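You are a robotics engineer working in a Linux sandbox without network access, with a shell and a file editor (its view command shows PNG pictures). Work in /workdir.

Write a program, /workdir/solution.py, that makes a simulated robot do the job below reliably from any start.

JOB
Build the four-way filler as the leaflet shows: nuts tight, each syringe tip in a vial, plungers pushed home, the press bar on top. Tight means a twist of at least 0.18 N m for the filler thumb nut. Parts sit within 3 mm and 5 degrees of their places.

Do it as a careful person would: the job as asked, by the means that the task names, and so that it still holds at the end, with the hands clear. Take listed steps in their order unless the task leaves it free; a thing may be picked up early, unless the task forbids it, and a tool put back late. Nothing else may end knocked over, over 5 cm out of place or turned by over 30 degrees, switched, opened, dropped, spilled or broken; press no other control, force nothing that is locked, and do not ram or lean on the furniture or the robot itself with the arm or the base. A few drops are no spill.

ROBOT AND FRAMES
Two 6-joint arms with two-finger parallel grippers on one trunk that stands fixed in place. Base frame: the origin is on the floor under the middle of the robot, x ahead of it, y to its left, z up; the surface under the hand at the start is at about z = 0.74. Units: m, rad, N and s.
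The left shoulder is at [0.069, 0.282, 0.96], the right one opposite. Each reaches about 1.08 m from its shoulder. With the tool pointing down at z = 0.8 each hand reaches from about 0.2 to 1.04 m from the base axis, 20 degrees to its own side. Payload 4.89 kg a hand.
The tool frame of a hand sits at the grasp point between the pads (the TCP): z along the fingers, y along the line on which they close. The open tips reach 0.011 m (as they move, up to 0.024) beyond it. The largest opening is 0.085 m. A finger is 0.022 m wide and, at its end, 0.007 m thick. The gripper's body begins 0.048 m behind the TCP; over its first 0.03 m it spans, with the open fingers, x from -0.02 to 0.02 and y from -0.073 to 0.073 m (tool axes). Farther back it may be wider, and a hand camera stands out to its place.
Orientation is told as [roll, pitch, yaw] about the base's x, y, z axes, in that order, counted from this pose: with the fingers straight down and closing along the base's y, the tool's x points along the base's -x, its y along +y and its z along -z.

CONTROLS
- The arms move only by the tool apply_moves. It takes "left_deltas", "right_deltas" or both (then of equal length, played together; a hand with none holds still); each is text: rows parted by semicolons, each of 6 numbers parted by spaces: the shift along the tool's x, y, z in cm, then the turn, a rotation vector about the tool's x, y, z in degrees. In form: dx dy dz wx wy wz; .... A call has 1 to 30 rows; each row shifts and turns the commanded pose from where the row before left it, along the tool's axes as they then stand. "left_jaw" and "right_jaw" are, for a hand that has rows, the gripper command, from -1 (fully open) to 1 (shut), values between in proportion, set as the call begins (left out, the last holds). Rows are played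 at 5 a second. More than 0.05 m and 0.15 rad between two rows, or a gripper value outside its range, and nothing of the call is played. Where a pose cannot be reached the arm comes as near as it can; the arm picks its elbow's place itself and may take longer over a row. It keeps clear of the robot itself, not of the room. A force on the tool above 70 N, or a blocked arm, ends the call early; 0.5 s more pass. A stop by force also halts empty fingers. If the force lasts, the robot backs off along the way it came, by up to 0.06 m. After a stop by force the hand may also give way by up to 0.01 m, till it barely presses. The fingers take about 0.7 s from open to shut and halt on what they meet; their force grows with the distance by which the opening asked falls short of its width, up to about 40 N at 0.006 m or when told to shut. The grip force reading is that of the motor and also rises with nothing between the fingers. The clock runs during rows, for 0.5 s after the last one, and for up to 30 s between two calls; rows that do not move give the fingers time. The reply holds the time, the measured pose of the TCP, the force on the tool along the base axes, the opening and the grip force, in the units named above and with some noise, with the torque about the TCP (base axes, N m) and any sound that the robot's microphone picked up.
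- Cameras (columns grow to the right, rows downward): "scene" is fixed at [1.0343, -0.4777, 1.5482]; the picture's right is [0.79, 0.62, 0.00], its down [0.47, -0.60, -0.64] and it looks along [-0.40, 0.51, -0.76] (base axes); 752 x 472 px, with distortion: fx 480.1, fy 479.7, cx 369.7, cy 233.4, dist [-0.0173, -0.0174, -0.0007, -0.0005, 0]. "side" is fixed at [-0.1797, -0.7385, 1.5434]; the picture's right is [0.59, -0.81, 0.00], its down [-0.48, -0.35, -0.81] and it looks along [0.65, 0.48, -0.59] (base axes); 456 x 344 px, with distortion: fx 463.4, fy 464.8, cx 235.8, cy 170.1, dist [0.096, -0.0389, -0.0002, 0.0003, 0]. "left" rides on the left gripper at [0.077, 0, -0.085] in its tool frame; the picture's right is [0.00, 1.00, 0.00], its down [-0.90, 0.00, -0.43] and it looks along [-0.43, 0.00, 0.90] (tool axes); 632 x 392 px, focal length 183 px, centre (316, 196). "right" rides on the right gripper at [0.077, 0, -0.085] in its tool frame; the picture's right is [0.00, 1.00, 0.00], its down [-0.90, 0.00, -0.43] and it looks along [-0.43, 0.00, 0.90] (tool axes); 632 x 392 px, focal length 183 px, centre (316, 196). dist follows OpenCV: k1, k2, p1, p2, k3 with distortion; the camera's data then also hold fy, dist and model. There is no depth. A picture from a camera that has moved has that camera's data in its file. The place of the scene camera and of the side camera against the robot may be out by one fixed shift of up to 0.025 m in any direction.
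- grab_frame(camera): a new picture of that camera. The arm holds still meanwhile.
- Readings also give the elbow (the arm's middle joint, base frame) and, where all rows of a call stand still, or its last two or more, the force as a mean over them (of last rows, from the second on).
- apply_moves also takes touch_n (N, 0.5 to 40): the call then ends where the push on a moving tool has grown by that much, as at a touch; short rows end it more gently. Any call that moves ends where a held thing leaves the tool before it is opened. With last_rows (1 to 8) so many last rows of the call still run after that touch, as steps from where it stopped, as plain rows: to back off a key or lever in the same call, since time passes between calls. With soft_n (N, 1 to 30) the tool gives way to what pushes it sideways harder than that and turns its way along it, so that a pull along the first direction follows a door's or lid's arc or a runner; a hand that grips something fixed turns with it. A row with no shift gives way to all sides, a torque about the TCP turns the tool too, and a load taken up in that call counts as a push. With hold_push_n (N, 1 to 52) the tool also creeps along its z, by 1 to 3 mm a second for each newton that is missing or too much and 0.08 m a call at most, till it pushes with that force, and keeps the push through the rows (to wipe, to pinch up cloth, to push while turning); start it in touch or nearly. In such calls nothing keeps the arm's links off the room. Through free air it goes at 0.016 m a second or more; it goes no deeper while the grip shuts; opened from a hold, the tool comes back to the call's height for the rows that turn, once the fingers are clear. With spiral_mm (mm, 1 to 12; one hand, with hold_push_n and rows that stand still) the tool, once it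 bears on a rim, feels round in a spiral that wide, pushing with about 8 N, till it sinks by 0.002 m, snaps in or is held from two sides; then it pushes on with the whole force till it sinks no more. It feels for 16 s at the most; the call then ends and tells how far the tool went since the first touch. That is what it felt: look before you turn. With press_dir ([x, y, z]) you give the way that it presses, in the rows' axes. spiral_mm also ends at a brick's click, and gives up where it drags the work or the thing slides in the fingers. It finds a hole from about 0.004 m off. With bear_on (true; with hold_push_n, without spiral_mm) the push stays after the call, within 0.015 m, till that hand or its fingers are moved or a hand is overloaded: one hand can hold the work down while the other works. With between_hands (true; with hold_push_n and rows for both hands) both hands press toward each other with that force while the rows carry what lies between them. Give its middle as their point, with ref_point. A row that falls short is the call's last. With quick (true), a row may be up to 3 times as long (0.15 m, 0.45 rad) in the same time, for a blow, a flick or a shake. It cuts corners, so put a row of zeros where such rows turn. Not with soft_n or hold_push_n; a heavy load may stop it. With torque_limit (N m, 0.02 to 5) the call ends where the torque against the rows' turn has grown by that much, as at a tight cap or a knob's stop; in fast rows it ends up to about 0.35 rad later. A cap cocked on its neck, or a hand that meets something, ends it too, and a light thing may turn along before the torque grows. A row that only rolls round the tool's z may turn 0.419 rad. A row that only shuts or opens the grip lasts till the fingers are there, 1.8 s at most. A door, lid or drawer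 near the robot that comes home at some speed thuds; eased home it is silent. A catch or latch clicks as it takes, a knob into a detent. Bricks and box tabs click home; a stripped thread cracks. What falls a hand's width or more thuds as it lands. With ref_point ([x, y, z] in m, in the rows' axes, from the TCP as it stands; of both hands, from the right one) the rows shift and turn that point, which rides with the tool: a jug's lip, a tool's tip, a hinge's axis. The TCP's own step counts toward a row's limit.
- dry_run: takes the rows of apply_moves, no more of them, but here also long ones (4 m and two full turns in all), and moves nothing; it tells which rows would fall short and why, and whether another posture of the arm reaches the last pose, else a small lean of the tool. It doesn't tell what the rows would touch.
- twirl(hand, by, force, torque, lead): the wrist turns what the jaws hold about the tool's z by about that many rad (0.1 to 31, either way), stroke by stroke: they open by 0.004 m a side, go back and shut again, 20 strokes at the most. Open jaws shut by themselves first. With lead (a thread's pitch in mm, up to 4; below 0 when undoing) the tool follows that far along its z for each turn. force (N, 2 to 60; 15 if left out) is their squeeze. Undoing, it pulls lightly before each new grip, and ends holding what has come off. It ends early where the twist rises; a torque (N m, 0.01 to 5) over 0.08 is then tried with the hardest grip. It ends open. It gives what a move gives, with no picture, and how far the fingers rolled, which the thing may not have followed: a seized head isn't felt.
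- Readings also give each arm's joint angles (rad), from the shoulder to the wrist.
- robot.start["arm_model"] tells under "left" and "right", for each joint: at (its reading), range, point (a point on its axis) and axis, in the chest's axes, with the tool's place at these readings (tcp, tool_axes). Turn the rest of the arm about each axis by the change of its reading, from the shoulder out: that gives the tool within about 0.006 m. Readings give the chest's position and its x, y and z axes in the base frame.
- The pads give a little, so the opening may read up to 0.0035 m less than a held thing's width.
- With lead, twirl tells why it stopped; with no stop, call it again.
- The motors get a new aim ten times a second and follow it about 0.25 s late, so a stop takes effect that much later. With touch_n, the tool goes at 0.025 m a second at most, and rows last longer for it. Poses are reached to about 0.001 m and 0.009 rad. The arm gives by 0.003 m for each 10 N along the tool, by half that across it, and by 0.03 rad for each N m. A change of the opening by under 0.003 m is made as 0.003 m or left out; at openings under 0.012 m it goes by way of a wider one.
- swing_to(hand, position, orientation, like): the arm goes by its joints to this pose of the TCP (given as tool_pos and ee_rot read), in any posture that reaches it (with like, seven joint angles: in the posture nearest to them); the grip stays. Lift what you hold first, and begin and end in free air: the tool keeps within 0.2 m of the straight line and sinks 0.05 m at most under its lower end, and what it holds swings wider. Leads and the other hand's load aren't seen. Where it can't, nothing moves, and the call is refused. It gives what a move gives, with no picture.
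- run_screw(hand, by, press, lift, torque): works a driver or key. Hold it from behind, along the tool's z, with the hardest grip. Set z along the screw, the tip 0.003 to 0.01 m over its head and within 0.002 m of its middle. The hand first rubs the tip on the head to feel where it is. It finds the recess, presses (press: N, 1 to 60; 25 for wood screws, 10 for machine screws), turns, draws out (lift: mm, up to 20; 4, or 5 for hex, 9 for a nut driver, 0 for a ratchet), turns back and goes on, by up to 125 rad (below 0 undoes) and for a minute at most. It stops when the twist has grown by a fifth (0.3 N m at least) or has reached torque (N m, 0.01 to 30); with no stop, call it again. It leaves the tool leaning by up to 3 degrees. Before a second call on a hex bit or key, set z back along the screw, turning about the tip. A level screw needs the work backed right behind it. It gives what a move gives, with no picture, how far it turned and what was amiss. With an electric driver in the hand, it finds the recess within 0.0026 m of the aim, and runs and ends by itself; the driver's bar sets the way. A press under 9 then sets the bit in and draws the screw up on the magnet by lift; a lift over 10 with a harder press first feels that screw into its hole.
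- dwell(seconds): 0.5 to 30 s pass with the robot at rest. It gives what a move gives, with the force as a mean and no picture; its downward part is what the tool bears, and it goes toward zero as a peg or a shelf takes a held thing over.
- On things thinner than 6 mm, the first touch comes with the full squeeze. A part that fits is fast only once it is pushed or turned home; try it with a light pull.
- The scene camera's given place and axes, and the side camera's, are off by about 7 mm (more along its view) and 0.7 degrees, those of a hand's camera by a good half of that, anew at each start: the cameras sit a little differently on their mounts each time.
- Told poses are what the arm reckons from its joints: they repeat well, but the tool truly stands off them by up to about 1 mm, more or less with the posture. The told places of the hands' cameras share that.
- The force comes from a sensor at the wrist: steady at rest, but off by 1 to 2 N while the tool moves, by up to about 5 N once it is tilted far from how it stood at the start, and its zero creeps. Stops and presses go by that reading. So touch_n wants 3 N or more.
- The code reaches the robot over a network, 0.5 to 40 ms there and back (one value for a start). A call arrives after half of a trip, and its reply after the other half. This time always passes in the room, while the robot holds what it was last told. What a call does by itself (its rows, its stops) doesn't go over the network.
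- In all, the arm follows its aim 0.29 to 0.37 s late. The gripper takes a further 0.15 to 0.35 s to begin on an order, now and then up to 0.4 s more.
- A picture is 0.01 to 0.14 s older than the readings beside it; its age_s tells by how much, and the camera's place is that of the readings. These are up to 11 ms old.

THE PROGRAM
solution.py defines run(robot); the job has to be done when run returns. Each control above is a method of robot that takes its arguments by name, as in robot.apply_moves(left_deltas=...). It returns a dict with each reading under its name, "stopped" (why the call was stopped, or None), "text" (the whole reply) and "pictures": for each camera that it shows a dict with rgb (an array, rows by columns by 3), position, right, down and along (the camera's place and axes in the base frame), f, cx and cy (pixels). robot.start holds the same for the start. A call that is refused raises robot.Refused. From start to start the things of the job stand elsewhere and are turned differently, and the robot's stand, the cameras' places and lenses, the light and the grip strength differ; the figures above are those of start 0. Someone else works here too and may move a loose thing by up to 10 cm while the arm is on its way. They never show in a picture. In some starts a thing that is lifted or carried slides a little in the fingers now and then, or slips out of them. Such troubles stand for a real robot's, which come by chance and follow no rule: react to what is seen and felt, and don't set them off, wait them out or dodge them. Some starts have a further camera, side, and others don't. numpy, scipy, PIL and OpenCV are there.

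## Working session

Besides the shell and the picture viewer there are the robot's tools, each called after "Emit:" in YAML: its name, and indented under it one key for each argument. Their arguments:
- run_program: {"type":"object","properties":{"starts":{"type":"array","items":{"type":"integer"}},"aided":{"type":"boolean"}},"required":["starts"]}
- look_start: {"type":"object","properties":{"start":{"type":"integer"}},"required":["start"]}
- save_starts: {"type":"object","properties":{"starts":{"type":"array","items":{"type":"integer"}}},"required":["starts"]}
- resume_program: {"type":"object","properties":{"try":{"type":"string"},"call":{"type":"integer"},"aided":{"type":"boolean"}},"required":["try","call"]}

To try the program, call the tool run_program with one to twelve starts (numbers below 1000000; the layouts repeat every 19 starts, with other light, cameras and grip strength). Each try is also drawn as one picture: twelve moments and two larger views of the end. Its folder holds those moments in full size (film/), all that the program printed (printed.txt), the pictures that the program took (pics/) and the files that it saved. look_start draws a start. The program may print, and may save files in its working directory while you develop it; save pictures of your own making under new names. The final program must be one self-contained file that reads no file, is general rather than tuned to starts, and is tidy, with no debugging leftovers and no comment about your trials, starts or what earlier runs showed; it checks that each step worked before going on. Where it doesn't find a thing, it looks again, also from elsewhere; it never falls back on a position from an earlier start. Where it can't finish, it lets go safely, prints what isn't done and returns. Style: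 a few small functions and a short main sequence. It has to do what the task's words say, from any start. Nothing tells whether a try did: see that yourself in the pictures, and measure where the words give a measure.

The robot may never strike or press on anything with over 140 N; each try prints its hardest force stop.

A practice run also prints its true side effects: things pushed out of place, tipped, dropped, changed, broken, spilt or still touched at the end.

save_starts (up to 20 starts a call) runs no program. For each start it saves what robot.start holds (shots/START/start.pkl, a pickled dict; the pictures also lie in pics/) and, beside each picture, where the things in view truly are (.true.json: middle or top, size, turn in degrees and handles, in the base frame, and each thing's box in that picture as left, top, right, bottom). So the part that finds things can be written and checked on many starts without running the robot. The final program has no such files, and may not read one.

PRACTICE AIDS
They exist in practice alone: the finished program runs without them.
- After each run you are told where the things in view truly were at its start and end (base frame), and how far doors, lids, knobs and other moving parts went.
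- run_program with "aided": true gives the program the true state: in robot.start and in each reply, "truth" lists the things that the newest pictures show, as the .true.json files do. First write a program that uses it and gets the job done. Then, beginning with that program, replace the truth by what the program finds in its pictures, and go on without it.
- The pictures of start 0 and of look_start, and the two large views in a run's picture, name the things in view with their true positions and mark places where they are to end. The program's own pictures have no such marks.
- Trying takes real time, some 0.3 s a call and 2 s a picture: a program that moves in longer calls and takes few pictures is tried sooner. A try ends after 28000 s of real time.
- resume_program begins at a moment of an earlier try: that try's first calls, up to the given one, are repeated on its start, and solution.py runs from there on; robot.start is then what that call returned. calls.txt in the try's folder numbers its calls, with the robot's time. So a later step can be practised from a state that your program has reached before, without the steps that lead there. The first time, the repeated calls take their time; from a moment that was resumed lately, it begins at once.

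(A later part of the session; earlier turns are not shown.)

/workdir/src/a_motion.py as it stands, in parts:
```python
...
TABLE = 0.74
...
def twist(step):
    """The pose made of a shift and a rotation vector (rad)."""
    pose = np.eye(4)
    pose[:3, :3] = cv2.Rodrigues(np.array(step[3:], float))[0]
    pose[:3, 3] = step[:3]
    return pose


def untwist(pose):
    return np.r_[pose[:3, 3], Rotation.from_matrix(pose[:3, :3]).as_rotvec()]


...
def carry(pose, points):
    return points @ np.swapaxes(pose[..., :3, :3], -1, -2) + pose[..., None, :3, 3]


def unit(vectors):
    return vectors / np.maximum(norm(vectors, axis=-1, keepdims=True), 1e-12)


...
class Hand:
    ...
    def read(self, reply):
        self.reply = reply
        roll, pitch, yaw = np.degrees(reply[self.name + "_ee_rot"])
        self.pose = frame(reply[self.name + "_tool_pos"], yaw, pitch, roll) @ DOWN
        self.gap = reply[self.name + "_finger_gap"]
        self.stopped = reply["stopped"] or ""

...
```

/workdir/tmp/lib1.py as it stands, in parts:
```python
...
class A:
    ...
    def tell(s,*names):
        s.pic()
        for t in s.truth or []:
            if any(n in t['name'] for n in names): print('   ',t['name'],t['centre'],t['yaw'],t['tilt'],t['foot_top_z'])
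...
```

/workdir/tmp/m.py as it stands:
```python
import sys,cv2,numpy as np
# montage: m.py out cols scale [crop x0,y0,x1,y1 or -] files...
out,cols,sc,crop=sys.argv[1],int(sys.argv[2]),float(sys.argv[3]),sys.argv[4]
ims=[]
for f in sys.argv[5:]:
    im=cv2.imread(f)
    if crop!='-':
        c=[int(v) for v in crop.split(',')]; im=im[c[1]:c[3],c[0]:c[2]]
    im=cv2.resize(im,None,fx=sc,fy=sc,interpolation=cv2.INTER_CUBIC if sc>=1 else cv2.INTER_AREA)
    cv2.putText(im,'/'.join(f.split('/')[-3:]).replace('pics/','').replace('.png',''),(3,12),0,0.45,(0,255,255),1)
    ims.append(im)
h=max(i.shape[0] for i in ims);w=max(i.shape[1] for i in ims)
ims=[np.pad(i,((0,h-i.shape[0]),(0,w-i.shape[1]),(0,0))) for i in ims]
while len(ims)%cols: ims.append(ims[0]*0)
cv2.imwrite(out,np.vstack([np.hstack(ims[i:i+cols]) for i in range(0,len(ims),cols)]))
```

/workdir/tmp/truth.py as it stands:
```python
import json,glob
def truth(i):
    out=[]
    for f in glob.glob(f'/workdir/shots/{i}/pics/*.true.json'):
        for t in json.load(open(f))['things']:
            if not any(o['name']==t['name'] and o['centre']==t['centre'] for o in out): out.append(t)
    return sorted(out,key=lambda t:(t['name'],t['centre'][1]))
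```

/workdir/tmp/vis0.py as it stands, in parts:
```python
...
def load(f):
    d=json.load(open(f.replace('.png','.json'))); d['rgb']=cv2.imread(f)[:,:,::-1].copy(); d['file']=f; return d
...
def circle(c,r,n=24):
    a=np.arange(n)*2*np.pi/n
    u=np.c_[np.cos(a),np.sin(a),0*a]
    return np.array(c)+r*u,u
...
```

View /workdir/tmp/a.png

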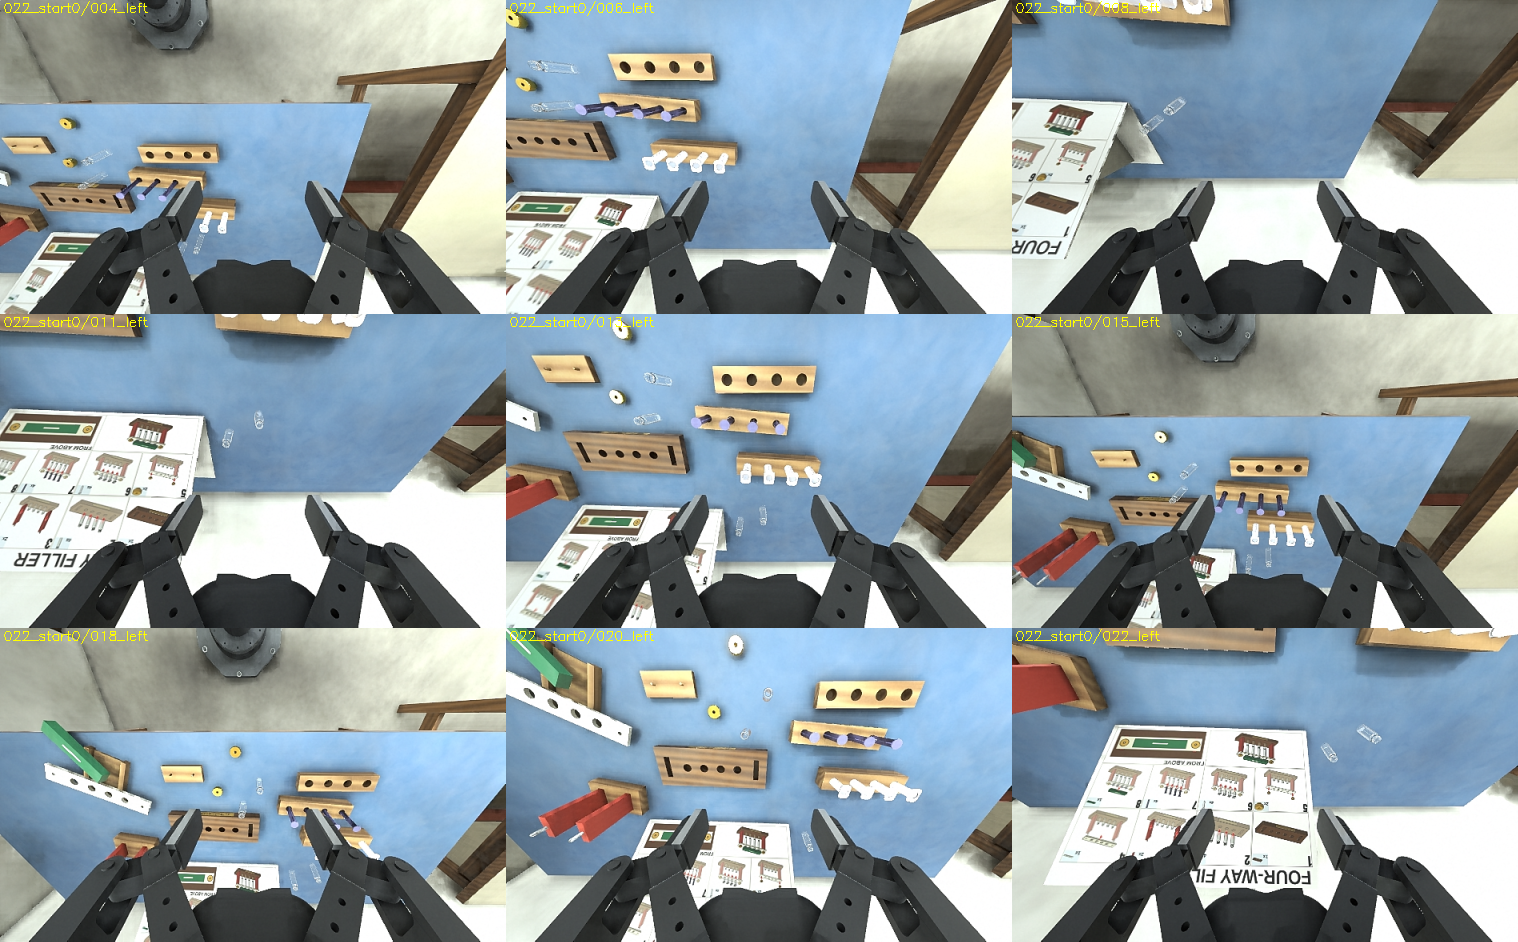

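```bash
cd /workdir; cat runs/022_start0/pics/020_left.json; python3 tmp/m.py tmp/a.png 3 1 60,0,600,260 $(for i in 1 2 3 4 5 6 7 8 9; do ls runs/022_start$i/pics/*_left.png | tail -2 | head -1; done) $(for i in 10 11 12 13 14 15 16 17 18; do ls runs/023_start$i/pics/*_left.png | tail -2 | head -1; done)
```

```text
{"position": [0.6133, 0.0812, 1.0951], "right": [-0.0009, 1.0, -0.001], "down": [0.9033, 0.0013, 0.4291], "along": [0.4291, -0.0005, -0.9033], "f": 183.1, "cx": 316.0, "cy": 196.0, "age_s": 0.038}
```

View /workdir/tmp/a.png

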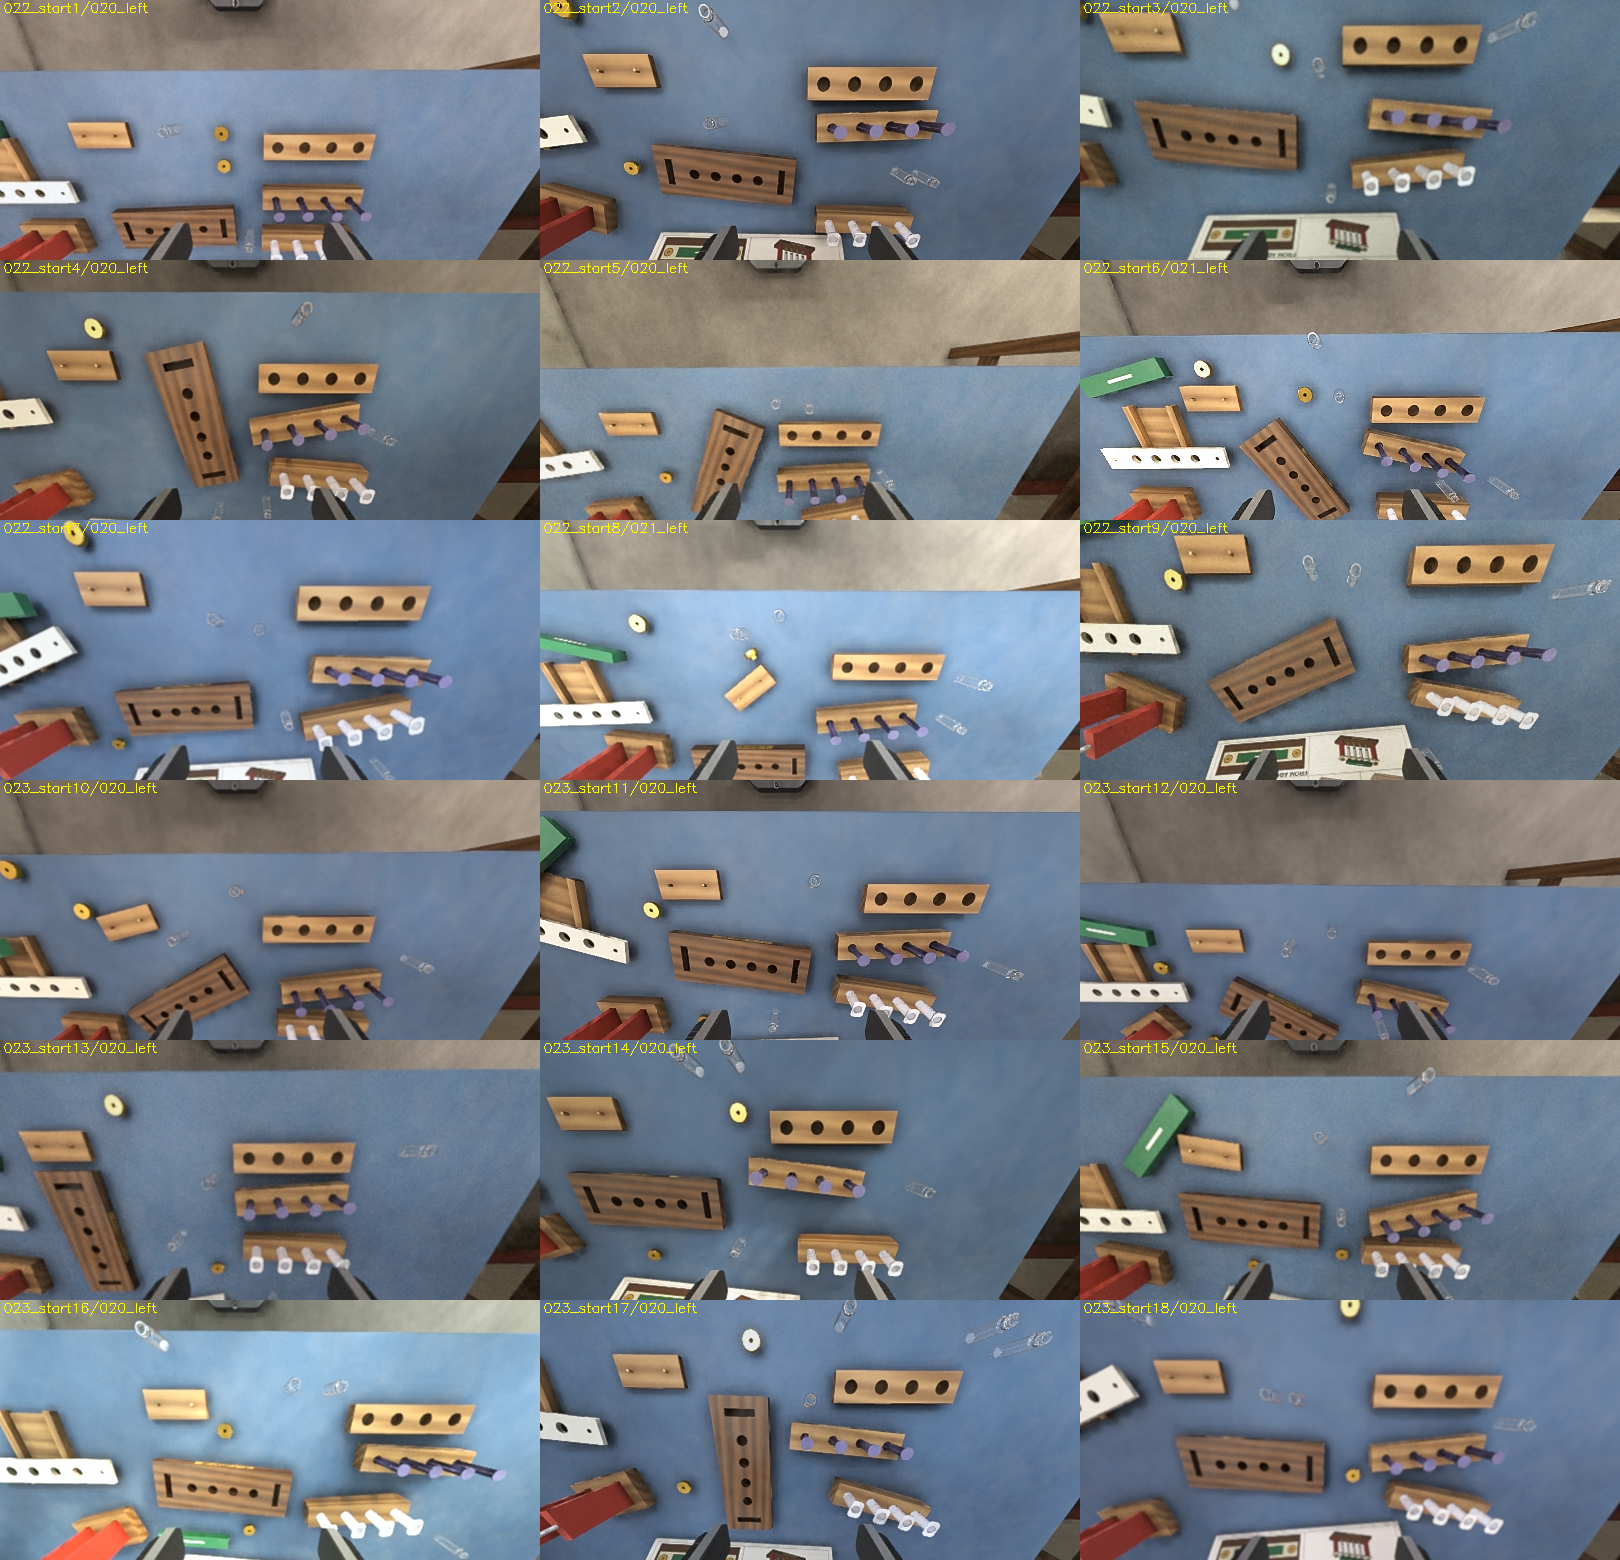

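```bash
cd /workdir; cat > tmp/data.py <<'E'
import sys,glob,json,cv2,numpy as np
sys.path.insert(0,'/workdir/tmp')
from truth import truth
np.set_printoptions(suppress=True,linewidth=170,precision=3)
def pic(f):
    d=json.load(open(f.replace('.png','.json'))); d['rgb']=cv2.imread(f)[:,:,::-1].copy(); d['file']=f; return d
def survey(i):
    d=glob.glob(f'/workdir/runs/02[23]_start{i}')[0]
    return [pic(f) for f in sorted(glob.glob(d+'/pics/*.png')) if '/000_' not in f]
def things(i,n): return [t for t in truth(i) if t['name'].split()[-1]==n]
def tpose(t):
    from scipy.spatial.transform import Rotation as R
    T=np.eye(4); T[:3,:3]=R.from_euler('z',t['yaw'],degrees=True).as_matrix(); T[:3,3]=t['centre']; return T
def lib(*names):
    import types
    m=types.ModuleType('sol'); sys.modules['sol']=m
    src=''.join(open(f).read()+'\n\n' for f in sorted(glob.glob('/workdir/src/*.py')) if f.split('/')[-1][0] in names)
    open('/workdir/tmp/_lib.py','w').write(src)
    exec(compile(src,'/workdir/tmp/_lib.py','exec'),m.__dict__); return m
E
python3 - <<'E'
import sys; sys.path.insert(0,'tmp')
from data import *
def proj(d,P):
    q=(np.atleast_2d(P)-d['position'])@np.array([d['right'],d['down'],d['along']]).T
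    return q[:,:2]/q[:,2:]*d['f']+[d['cx'],d['cy']]
out={}
for i in range(19):
    V=survey(i); tabs=[]
    for d in V:
        im=d['rgb'].astype(float); m=(im[...,2]>im[...,0]*1.25)&(im[...,1]>im[...,0]*1.1)&(im[...,2]>60)
        d['tab']=np.median(im[m],0); tabs.append(d['tab'])
    tabs=np.array(tabs); print(i,'L',np.median(tabs[:9],0),'R',np.median(tabs[9:],0),'range',tabs[:,2].min(),tabs[:,2].max())
    for n,offs in dict(base=[(0.04,0.03,0.011),(-0.04,-0.03,0.011)],nut=[(0.008,0,0.008),(-0.008,0,0.008)],bar=[(0.05,0,0.009),(-0.05,0,0.009)],upright=[(0,0,0)],plunger=[(0,0,0.044)],plate=[(0.085,0,0.004)],barrel=[(0,0.011,0.043)]).items():
        for t in things(i,n):
            if t['tilt']>2: continue
            for d in V:
                for u,v in proj(d,np.array(offs)@tpose(t)[:3,:3].T+t['centre']):
                    if 100<u<530 and 5<v<220: out.setdefault(n,[]).append(np.log((d['rgb'][int(v+.5),int(u+.5)]+4.)/(d['tab']+4)))
for n,c in out.items():
    c=np.array(c); f=np.c_[c[:,0]-c[:,1],c[:,1]-c[:,2],c[:,1]]
    print(n,len(c),'r-g, g-b, g'); print(np.percentile(f,[10,25,50,75,90],axis=0).T.round(2))
E
```

```text
0 L [136. 175. 209.] R [107. 130. 150.] range 115.0 218.0
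1 L [113. 130. 155.] R [118. 133. 152.] range 127.0 168.0
2 L [ 91. 108. 128.] R [ 95. 108. 128.] range 107.0 141.0
3 L [ 95. 118. 136.] R [ 90. 111. 132.] range 116.0 156.0
4 L [104. 121. 137.] R [100. 120. 138.] range 111.0 149.0
5 L [118. 138. 156.] R [ 95. 110. 124.] range 113.0 170.0
6 L [108. 129. 151.] R [102. 120. 138.] range 113.0 165.0
7 L [106. 133. 167.] R [105. 131. 167.] range 109.0 190.0
8 L [137. 167. 198.] R [111. 132. 156.] range 128.0 200.0
9 L [107. 128. 147.] R [ 98. 120. 143.] range 112.0 183.0
10 L [ 99. 115. 138.] R [ 84. 102. 124.] range 100.0 153.0
11 L [101. 121. 145.] R [100. 121. 146.] range 109.0 171.0
12 L [ 99. 118. 144.] R [ 86. 106. 131.] range 114.0 164.0
13 L [ 94. 112. 135.] R [ 95. 117. 144.] range 111.0 158.0
14 L [ 96. 117. 139.] R [ 87. 108. 129.] range 94.0 152.0
15 L [ 96. 114. 135.] R [ 85. 105. 129.] range 94.0 145.0
16 L [130. 165. 192.] R [101. 118. 134.] range 114.0 203.0
17 L [ 92. 115. 146.] R [ 95. 116. 145.] range 128.0 162.0
18 L [ 95. 114. 142.] R [ 92. 112. 140.] range 109.0 169.0
base 192 r-g, g-b, g
[[ 0.43  0.45  0.46  0.47  0.48]
 [ 0.41  0.44  0.46  0.48  0.5 ]
 [-0.34 -0.25 -0.16 -0.09 -0.05]]
nut 414 r-g, g-b, g
[[ 0.19  0.24  0.36  0.41  0.43]
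 [ 0.24  0.51  0.81  0.99  1.07]
 [-0.09  0.11  0.31  0.48  0.65]]
upright 106 r-g, g-b, g
[[ 0.88  0.95  1.05  1.12  1.15]
 [ 0.29  0.33  0.36  0.41  0.47]
 [-0.87 -0.78 -0.68 -0.5  -0.3 ]]
plunger 60 r-g, g-b, g
[[ 0.21  0.22  0.23  0.24  0.25]
 [-0.09 -0.08 -0.07 -0.06 -0.03]
 [ 0.01  0.06  0.09  0.14  0.2 ]]
plate 75 r-g, g-b, g
[[0.16 0.18 0.19 0.2  0.21]
 [0.15 0.18 0.23 0.26 0.28]
 [0.56 0.64 0.69 0.76 0.79]]
barrel 235 r-g, g-b, g
[[ 0.06  0.15  0.18  0.2   0.26]
 [ 0.03  0.13  0.17  0.19  0.24]
 [-0.07  0.22  0.63  0.8   0.85]]
bar 108 r-g, g-b, g
[[-0.37 -0.35 -0.31 -0.26 -0.23]
 [ 0.44  0.46  0.5   0.52  0.53]
 [ 0.13  0.17  0.22  0.28  0.34]]
```

```bash
cd /workdir; python3 - <<'E'
import sys; sys.path.insert(0,'tmp')
from data import *
def proj(d,P):
    q=(np.atleast_2d(P)-d['position'])@np.array([d['right'],d['down'],d['along']]).T
    return q[:,:2]/q[:,2:]*d['f']+[d['cx'],d['cy']],q[0,2]
rows=[]
for i,n,k in ((8,'nut',1),(9,'nut',0),(2,'nut',0),(2,'vial',1),(13,'vial',0),(18,'vial',1)):
    t=things(i,n)[k]; c=[]
    for d in survey(i):
        uv,z=proj(d,t['centre']); u,v=uv[0]
        if z>0 and 20<u<612 and 20<v<225: c.append((z,cv2.resize(cv2.getRectSubPix(d['rgb'],(40,40),(u,v)),None,fx=4,fy=4,interpolation=cv2.INTER_CUBIC)))
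    c=[x[1] for x in sorted(c,key=lambda x:x[0])][:8]; c+=[c[0]*0]*(8-len(c)); rows.append(np.hstack(c))
cv2.imwrite('tmp/a.png',np.vstack(rows)[:,:,::-1])
E
```

```text
(no output)
```

View /workdir/tmp/a.png

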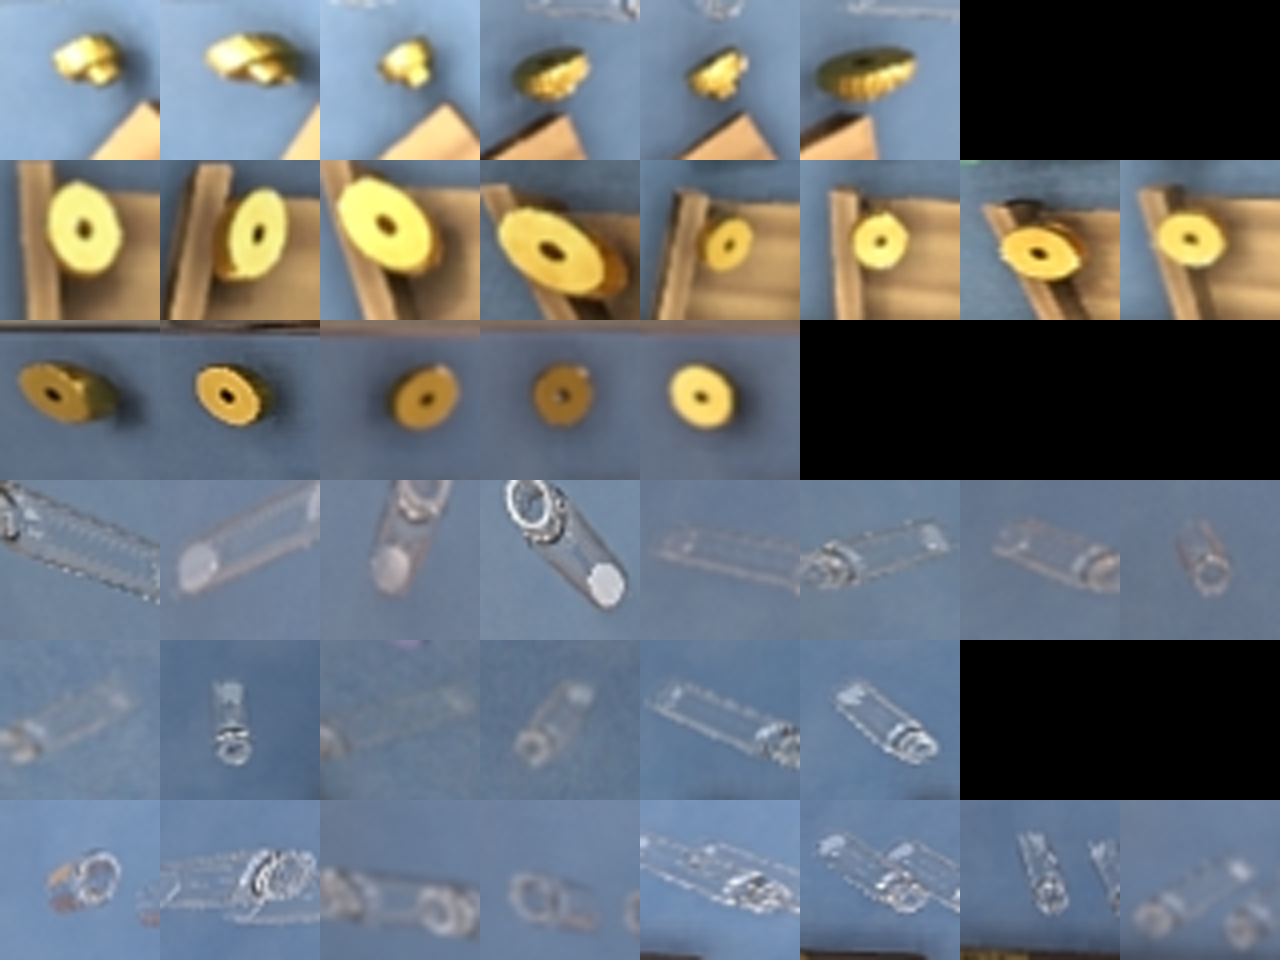

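```bash
cd /workdir; cat > src/b_shapes.py <<'E'
# ------------------------------------------------------------------ shapes

def prism(outline, low, high):
    """The corners of an upright convex solid, from millimetres."""
    return np.array([(x, y, z) for z in (low, high) for x, y in outline]) / 1000


def box(length, width, low, high, x=0):
    return prism([(x + i * length / 2, j * width / 2) for i, j in ((1, 1), (-1, 1), (-1, -1), (1, -1))], low, high)


def disc(diameter, low, high, x=0):
    angles = np.arange(16) * np.pi / 8
    return prism(np.c_[x + diameter / 2 * np.cos(angles), diameter / 2 * np.sin(angles)], low, high)


def skin(solid, spacing):
    """Points spread over the surface of a prism."""
    low, high = np.split(solid, 2)
    around = np.r_[0, np.cumsum(norm(np.roll(low, -1, 0) - low, axis=1))]
    stations = np.linspace(0, around[-1], int(around[-1] / spacing) + 4)
    if len(low) < 8:
        stations = np.union1d(stations, around)
    ring = np.stack([np.interp(stations, around, np.r_[axis, axis[0]]) for axis in low.T], 1)
    rise = high[0] - low[0]
    wall = [ring + share * rise for share in np.linspace(0, 1, int(np.ceil(norm(rise) / spacing)) + 1)]
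    face = (ring[::2] + low.mean(0)) / 2
    return np.vstack([*wall, face, face + rise])


def fingertip(gap):
    """How far the fingertips reach beyond the TCP."""
    return np.sqrt(0.0575 ** 2 - (gap / 2 - 0.0057) ** 2) - 0.0334


def gripper(gap):
    """The gripper's solids in the tool frame: those of both fingers, the palm and the camera."""
    y, z = 500 * gap, 1000 * fingertip(gap)
    finger = [([(y, z), (y + 7.5, z), (y + 7.5, z - 38), (y, z - 38)], 11),
              ([(y + 7, z - 5), (y + 13, z - 6), (y + 14, z - 32), (y + 7, z - 32)], 9),
              ([(y + 7, z - 28), (y + 16, z - 28), (y + 32, z - 48), (y + 32, z - 58), (y + 7, z - 58)], 14),
              ([(y + 1, z - 39), (y + 15, z - 39), (y + 32, z - 54), (68, -62), (68, -95), (8, -85)], 20)]
    solids = [prism(outline, -half, half)[:, [2, 0, 1]] * (1, sign, 1) for outline, half in finger for sign in (1, -1)]
    return solids + [disc(80, -200, -66), box(50, 48, -118, -72, x=77)]


@dataclass(eq=False)
class Kind:
    """A kind of thing. Its frame has the origin under the middle of its foot and x along the filler."""
    name: str
    colour: str
    solids: list
    rests: list
    holes: list = field(default_factory=list)
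    round: bool = False


def standing(length, width, foot, low, high):
    """A way to rest: the pose, the footprint, the heights of the foot and those of its body."""
    return np.eye(4), (length / 1000, width / 1000), TABLE + foot / 1000, TABLE + np.linspace(low, high, 5) / 1000


def lying(length, width, middle, pose):
    return pose, (length / 1000, width / 1000), TABLE + middle / 1000, TABLE + np.array([middle, middle + 4]) / 1000


ROW = (-60, -20, 20, 60)
ENDS = (-105, 105)
BASE = Kind("base", "walnut", [box(260, 96, 0, 22)], [standing(260, 96, 0, 20, 22)],
            holes=[disc(19.2, 22, 22, x) for x in ROW] + [box(13, 51, 22, 22, x) for x in ENDS])
VIAL = Kind("vial", "glass", [disc(18, 0, 54), disc(14, 54, 66)], [standing(18, 18, 0, 8, 62)], round=True)
UPRIGHT = Kind("upright", "red", [box(12, 50, 0, 135)], [standing(12, 50, 6, 50, 130)])
PLATE = Kind("plate", "white", [box(244, 44, 0, 8)], [standing(244, 44, 16, 22, 24)],
             holes=[disc(15.5, 8, 8, x) for x in ROW])
NUT = Kind("nut", "brass", [disc(26, 8, 16), disc(14, 0, 8)], [standing(26, 26, 0, 12, 16)], round=True)
BARREL = Kind("barrel", "white", [disc(14, 10, 84), box(21, 29, 84, 86), disc(4, 0, 10)], [standing(16, 16, 6, 45, 90)])
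PLUNGER = Kind("plunger", "purple", [disc(10, 8, 87), disc(18, 87, 89.5)], [standing(12, 12, 6, 45, 94)], round=True)
BAR = Kind("bar", "green", [box(156, 30, 0, 18)], [standing(156, 30, 5, 14, 28)])
E
cat > src/c_vision.py <<'E'
# ------------------------------------------------------------------ seeing

def ramp(value, zero, one):
    return np.clip((value - zero) / (one - zero), 0, 1)


def fill(mask, points, value):
    hull = cv2.convexHull(np.clip(points, -5000, 5000).astype(np.float32))
    cv2.fillConvexPoly(mask, np.round(hull * 8).astype(np.int32), value, shift=3)


CONTRASTS = {"walnut": (1, 0, -1), "red": (1, -1.5, 0.5), "green": (-1, 2, -1), "purple": (2, -4, 2),
             "brass": (0.3, 0.6, -0.9), "white": (0.3, 0, 0.4), "glass": (1.5, 1, 0.5)}


class View:
    """A picture of a hand's camera, with its colours taken relative to those of the table."""

    def __init__(self, picture, hand):
        self.hand, self.mounted = hand, np.eye(4)
        self.mounted[:3] = np.array([picture[key] for key in ("right", "down", "along", "position")]).T
        self.lens = np.array([[picture["f"], 0, picture["cx"]], [0, picture["f"], picture["cy"]], [0, 0, 1]])
        self.tool = hand.pose
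        self.clear = np.ones(picture["rgb"].shape[:2], np.uint8)
        for solid in gripper(hand.gap)[:-1]:
            self.hide(carry(hand.pose, solid * (1, 1, 1)))
        rgb = picture["rgb"].astype(np.float32) + 4
        red, green, blue = cv2.split(rgb)
        table = (blue > 1.2 * red) & (green > 1.05 * red) & (blue > 60)
        if table.sum() > 3000:
            hand.table_colour = np.median(rgb[table], axis=0)
        self.tone = cv2.GaussianBlur(rgb / hand.table_colour, (0, 0), 0.6)
        self.maps = {}

    @property
    def camera(self):
        return self.mounted @ self.hand.eye

    def project(self, points):
        local = carry(inv(self.camera), points)
        local[:, 2] = np.maximum(local[:, 2], 0.01)
        return (local @ self.lens.T)[:, :2] / local[:, 2:], local

    def hide(self, points):
        fill(self.clear, self.project(points)[0], 0)

    def contrast(self, colour):
        """A picture that is brighter on things of this colour than around them."""
        return self.tone @ np.array(CONTRASTS[colour], np.float32)

    def likeness(self, colour):
        """How much each pixel looks like the colour, and whether it can tell."""
        if colour not in self.maps:
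            red, light, blue = cv2.split(np.log(self.tone))
            warm, lime = red - light, light - blue
            knows = self.clear.astype(np.float32)
            if colour == "glass":
                rim = self.contrast("glass")
                rim -= cv2.morphologyEx(rim, cv2.MORPH_OPEN, np.ones((9, 9)))
                like = ramp(cv2.GaussianBlur(rim, (0, 0), 1.2), 0.1, 0.6)
                other = (abs(warm - 0.05) > 0.17) | (abs(lime - 0.05) > 0.2) | (light < -0.6)
                knows *= cv2.dilate(np.uint8(other), np.ones((5, 5))) == 0
            else:
                white = ramp(light, 0.15, 0.45) * ramp(np.hypot(warm - 0.15, lime - 0.18), 0.3, 0.2)
                wood = ramp(np.minimum(warm, lime), 0.2, 0.33) * ramp(warm, 0.8, 0.65)
                like = {"white": white, "wood": wood, "walnut": wood * ramp(light, 0.3, 0),
                        "red": ramp(warm, 0.65, 0.85), "green": ramp(warm, -0.05, -0.2) * ramp(lime, 0.15, 0.3),
                        "purple": ramp(warm - lime, 0.1, 0.22) * ramp(lime, 0.1, 0),
                        "brass": np.maximum(ramp(lime - warm, 0.25, 0.45) * ramp(warm, 0.05, 0.15), 0.6 * white),
                        "table": ramp(np.hypot(warm, lime), 0.2, 0.1)}[colour]
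            self.maps[colour] = np.dstack([like * knows, knows]).astype(np.float32)
        return self.maps[colour]


CELL = 0.002
CORNER = np.array([0.3, -0.8])
GRID = (800, 500)


def cells(points):
    return (points[..., :2] - CORNER) / CELL


def sweep(views, colour, heights):
    """A map of the table: the share of the views that show the colour at these heights."""
    shares = []
    for z in heights:
        plane = np.array([[CELL, 0, CORNER[0]], [0, CELL, CORNER[1]], [0, 0, z], [0, 0, 1]])
        total = np.zeros((*GRID, 2), np.float32)
        for view in views:
            warp = view.lens @ (inv(view.camera) @ plane)[:3]
            total += cv2.warpPerspective(view.likeness(colour), warp, GRID[::-1],
                                         flags=cv2.INTER_LINEAR | cv2.WARP_INVERSE_MAP)
        shares.append(total[..., 0] / (total[..., 1] + 0.5))
    return np.mean(shares, axis=0)


def footprints(chart, size, count):
    """The places and headings at which a patch of this size stands out most in a map."""
    reach = int(np.hypot(*size) / 2 / CELL) + 8
    y, x = np.mgrid[-reach:reach + 1, -reach:reach + 1] * CELL
    yaws = np.arange(0, 180, 180 if size[0] == size[1] else 6)
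    scores = []
    for yaw in np.radians(yaws):
        outside = np.maximum(abs(x * np.cos(yaw) + y * np.sin(yaw)) - size[0] / 2,
                             abs(y * np.cos(yaw) - x * np.sin(yaw)) - size[1] / 2)
        patch, ring = outside < 0, (outside > 0.004) & (outside < 0.013)
        scores.append(cv2.filter2D(chart, -1, np.float32(patch / patch.sum() - ring / ring.sum())))
    best, turn = np.max(scores, axis=0), np.argmax(scores, axis=0)
    rows, columns = np.nonzero((best == cv2.dilate(best, np.ones((9, 9)))) & (best > 0.04))
    peaks = sorted(zip(best[rows, columns], columns, rows), reverse=True)[:count]
    return [(score, CORNER + CELL * np.array([i, j]), yaws[turn[j, i]]) for score, i, j in peaks]


def outline(view, kind, pose):
    """Points of the thing that lie on its outline in a view, with the outward normals there."""
    points, normals, hulls = [], [], []
    facing = (inv(pose) @ view.camera)[2, 3] > 0.03
    for number, solid in enumerate(kind.solids + kind.holes * bool(facing)):
        pixels = view.project(carry(pose, solid))[0].astype(np.float32)
        order = cv2.convexHull(pixels, returnPoints=False)[:, 0]
        sides = pixels[np.roll(order, -1)] - pixels[order]
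        around = np.r_[0, np.cumsum(norm(sides, axis=1))]
        count = int(np.clip(around[-1] / 2.5, 8, 120))
        place = np.interp((np.arange(count) + 0.5) / count * around[-1], around, np.arange(len(around)))
        side, share = np.minimum(place.astype(int), len(order) - 1), place[:, None] % 1
        points.append(solid[order[side]] * (1 - share) + solid[np.roll(order, -1)[side]] * share)
        hulls.append((pixels[order], unit(sides[:, ::-1] * (1, -1))))
        normals.append(hulls[-1][1][side] * (1 if number < len(kind.solids) else -1))
    owner = np.concatenate([[number] * len(some) for number, some in enumerate(points)])
    points, normals = np.vstack(points), np.vstack(normals)
    pixels, local = view.project(carry(pose, points))
    column, row = np.round(np.clip(pixels, 0, np.array(view.clear.shape[::-1]) - 1)).astype(int).T
    keep = (view.open[row, column] > 0) & (local[:, 2] > 0.03)
    for number, (corners, outward) in enumerate(hulls[:len(kind.solids)]):
        inside = (pixels @ outward.T - (corners * outward).sum(1)).max(1) < 0.5
        keep &= ~inside | (owner == number) | (owner >= len(kind.solids))
    return points[keep], normals[keep], pixels[keep], local[keep]


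def edges(image, pixels, normals, reach):
    """How far along each normal the picture falls most steeply, and how steeply."""
    steps = np.arange(-reach - 1, reach + 1.1, 0.5)
    samples = np.float32(pixels[:, None] + normals[:, None] * steps[:, None])
    profile = cv2.remap(image, samples[..., 0], samples[..., 1], cv2.INTER_CUBIC, borderMode=cv2.BORDER_REPLICATE)
    fall, steps = profile[:, :-2] - profile[:, 2:], steps[1:-1]
    peak = np.argmax((fall * np.exp(-0.5 * (steps / reach) ** 2))[:, 1:-1], axis=1) + 1
    before, at, after = (fall[np.arange(len(peak)), peak + i] for i in (-1, 0, 1))
    return steps[peak] + np.clip(0.25 * (before - after) / np.minimum(before - 2 * at + after, -1e-6), -1, 1), at


def fit(views, kind, start, spread, reach=6, floor=0.0, hands=()):
    """Moves the thing's outline onto the edges in the views, and with it the cameras of the given hands.

    spread tells how far the start may be off along and about the thing's axes (m, rad).
    Returns the pose and the share of the outline that lies on edges.
    """
    images = [view.contrast(kind.colour) for view in views]
    prior = np.r_[spread, 0.4, [0.004, 0.004, 0.004, 0.008, 0.008, 0.008] * len(hands)] ** -2.0
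    pose, swell, support = start, 0.0, 0.0
    for width in np.maximum(reach * 0.75 ** np.arange(10), 2):
        slopes, misses, strengths = [], [], []
        for view, image in zip(views, images):
            points, normals, pixels, local = outline(view, kind, pose)
            above = carry(pose, points)[:, 2] >= floor
            if above.sum() < 4:
                continue
            points, normals, pixels, local = points[above], normals[above], pixels[above], local[above]
            miss, strength = edges(image, pixels, normals, width)
            push = np.c_[normals, -(normals * local[:, :2]).sum(1) / local[:, 2]] * view.lens[0, 0] / local[:, 2:]
            own = push @ (inv(view.camera) @ pose)[:3, :3]
            eyes = [-np.c_[push, np.cross(local, push)] * (view.hand is hand) for hand in hands]
            slopes.append(np.hstack([own, np.cross(points, own), np.ones((len(own), 1)), *eyes]))
            misses.append(miss - swell)
            strengths.append(strength)
        if not slopes:
            return start, 0.0
        slopes, misses, strengths = np.vstack(slopes), np.concatenate(misses), np.concatenate(strengths)
        trust = ramp(strengths, 0.03, 0.12)
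        state = np.r_[untwist(inv(start) @ pose), swell, *(untwist(hand.eye) for hand in hands)]
        step = np.zeros(len(state))
        for _ in range(4):
            weighted = slopes.T * trust / (0.3 + ((misses - slopes @ step) / (0.35 * width)) ** 2)
            step = np.linalg.solve(weighted @ slopes + np.diag(prior), weighted @ misses - prior * state)
        pose, swell = pose @ twist(step[:6]), swell + step[6]
        for hand, change in zip(hands, step[7:].reshape(-1, 6)):
            hand.eye = hand.eye @ twist(change)
        support = np.mean(trust * (abs(misses - slopes @ step) < 1))
    return pose, support


ON_TABLE = (0.01, 0.01, 1e-5, 1e-5, 1e-5, 0.1)
ANYHOW = (0.01, 0.01, 0.01, 0.2, 0.2, 0.2)
E
python3 - <<'E'
import re
s=open('src/c_vision.py').read()
s=s.replace("""            self.hide(carry(hand.pose, solid * (1, 1, 1)))
""","""            self.hide(carry(hand.pose, solid))
""").replace("view.open[row, column]","view.clear[row, column]")
s=s.replace("""        self.clear = np.ones(picture["rgb"].shape[:2], np.uint8)
""","""        self.clear = np.pad(np.ones(np.subtract(picture["rgb"].shape[:2], 6), np.uint8), 3)
""")
open('src/c_vision.py','w').write(s)
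E
cat >> tmp/data.py <<'E'
class FakeHand:
    def __init__(s,name): s.name=name; s.eye=np.eye(4); s.gap=0.085; s.table_colour=np.array([100,120,145.]); s.side=1 if name=='left' else -1
CAM=np.eye(4); CAM[:3]=np.array([[0,1,0],[-0.9026,0,-0.4305],[-0.4305,0,0.9026],[0.077,0,-0.085]]).T
def mkview(m,d,H,gap=0.085):
    h=H['left' if '_left' in d['file'] else 'right']; C=np.eye(4); C[:3]=np.array([d[k] for k in ('right','down','along','position')]).T
    h.pose=C@np.linalg.inv(CAM); h.gap=gap; v=m.View(d,h); v.rgb=d['rgb']; v.file=d['file']; return v
def hands(): return {n:FakeHand(n) for n in ('left','right')}
def draw(m,v,kind,pose,im=None,sc=1,col=(255,0,255)):
    im=cv2.resize(v.rgb,None,fx=sc,fy=sc,interpolation=cv2.INTER_CUBIC) if im is None else im
    for u in m.outline(v,kind,pose)[2]: cv2.circle(im,tuple(int(x) for x in np.round((u+.5)*sc-.5)),0 if sc<3 else 1,col,-1)
    return im
def save(f,im): cv2.imwrite(f,np.ascontiguousarray(im[:,:,::-1]))
E
python3 - <<'E'
import sys; sys.path.insert(0,'tmp')
from data import *
m=lib('a','b','c'); H=hands(); ims=[]
for f,g in (('runs/022_start8/pics/021_left.png',0.085),('runs/017_start18/pics/378_left.png',0.0172),('runs/020_start18/pics/535_right.png',0.03),('runs/020_start18/pics/544_right.png',0.05)):
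    v=mkview(m,pic(f),H,g); im=np.clip(v.rgb*1.8,0,255).astype(np.uint8)
    im[cv2.morphologyEx(v.clear,cv2.MORPH_GRADIENT,np.ones((2,2)))>0]=(255,255,0); ims.append(im[170:])
save('tmp/a.png',cv2.resize(np.vstack([np.hstack(ims[:2]),np.hstack(ims[2:])]),None,fx=1.25,fy=1.25))
E
```

```text
(no output)
```

View /workdir/tmp/a.png

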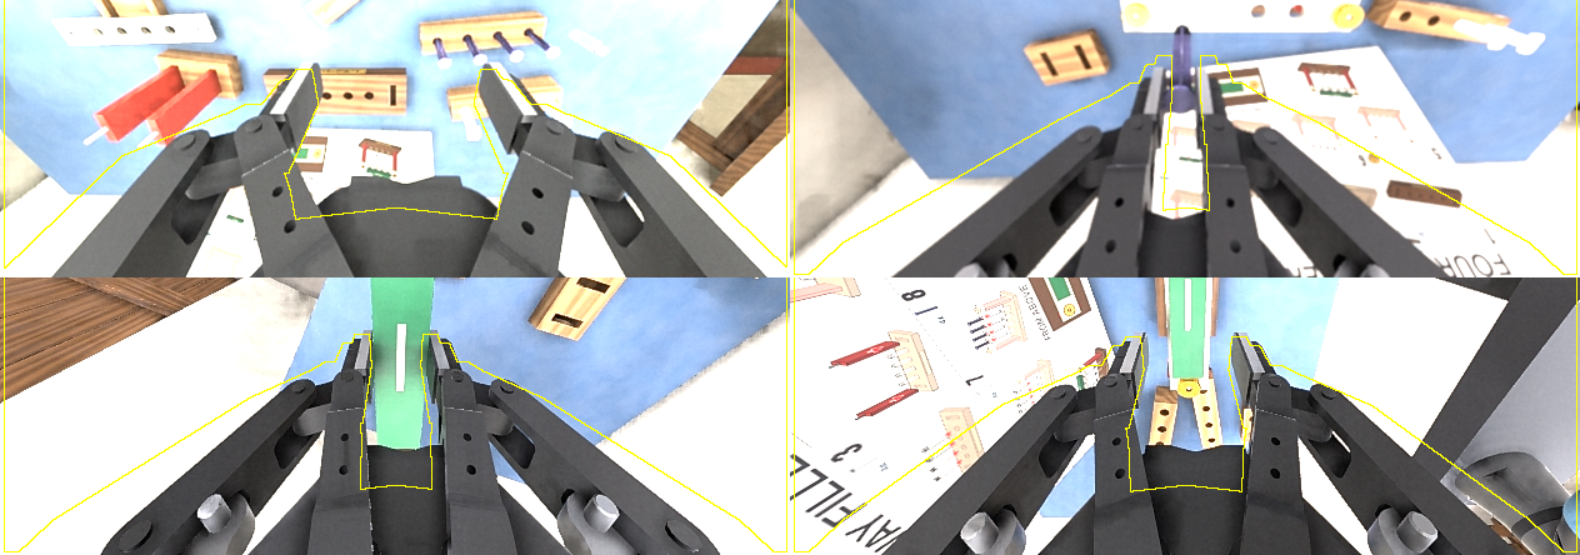

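```bash
cd /workdir; python3 - <<'E'
s=open('src/b_shapes.py').read()
s=s.replace("""              ([(y + 1, z - 39), (y + 15, z - 39), (y + 32, z - 54), (68, -62), (68, -95), (8, -85)], 20)]""",
"""              ([(y + 1, z - 39), (y + 15, z - 39), (21, -80), (7, -80)], 20),
              ([(y + 18, z - 48), (y + 32, z - 48), (y / 4 + 62, -66), (y / 4 + 62, -93), (30, -90)], 14)]""").replace("disc(80, -200, -66)","disc(80, -200, -60)")
open('src/b_shapes.py','w').write(s)
E
python3 - <<'E'
import sys; sys.path.insert(0,'tmp')
from data import *
m=lib('a','b','c'); H=hands()
v=mkview(m,pic('runs/022_start0/pics/022_left.png'),H)
def back(uv,z):
    r=v.camera[:3,:3]@np.linalg.inv(v.lens)@[*uv,1]; return v.camera[:3,3]+r*(z-v.camera[2,3])/r[2]
a,b=back((127.5,122.5),.742),back((370,126),.742); print(a,b,np.linalg.norm(a-b))
for z in (.93,.95,.97,.99):
    c,d=back((40,320),z),back((374,320),z); print(z,c,d,np.linalg.norm(c-d))
rows=[]
for i in (0,5,13,16):
    V=[mkview(m,d,H) for d in survey(i)]
    r=[m.sweep(V,'walnut',[.761]),m.sweep(V,'table',[.74]),m.sweep(V,'glass',m.VIAL.rests[0][3])*1.5,m.sweep(V,'brass',[.754]),m.sweep(V,'white',[.79,.82])]
    rows.append(np.hstack([cv2.resize(x[80:720,40:440],None,fx=.75,fy=.6,interpolation=cv2.INTER_AREA) for x in r]))
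cv2.imwrite('tmp/a.png',np.clip(np.vstack(rows)*255,0,255))
E
```

```text
[ 0.901 -0.252  0.742] [0.91  0.177 0.742] 0.4286485555173995
0.93 [ 1.296 -0.578  0.93 ] [1.302 0.216 0.93 ] 0.7939334439453505
0.95 [ 1.225 -0.485  0.95 ] [1.23  0.197 0.95 ] 0.6822691058377067
0.97 [ 1.155 -0.392  0.97 ] [1.159 0.178 0.97 ] 0.5706047677300624
0.99 [ 1.084 -0.3    0.99 ] [1.087 0.159 0.99 ] 0.458940429622418[ WARN:0@6.740] global loadsave.cpp:1063 imwrite_ Unsupported depth image for selected encoder is fallbacked to CV_8U.
```

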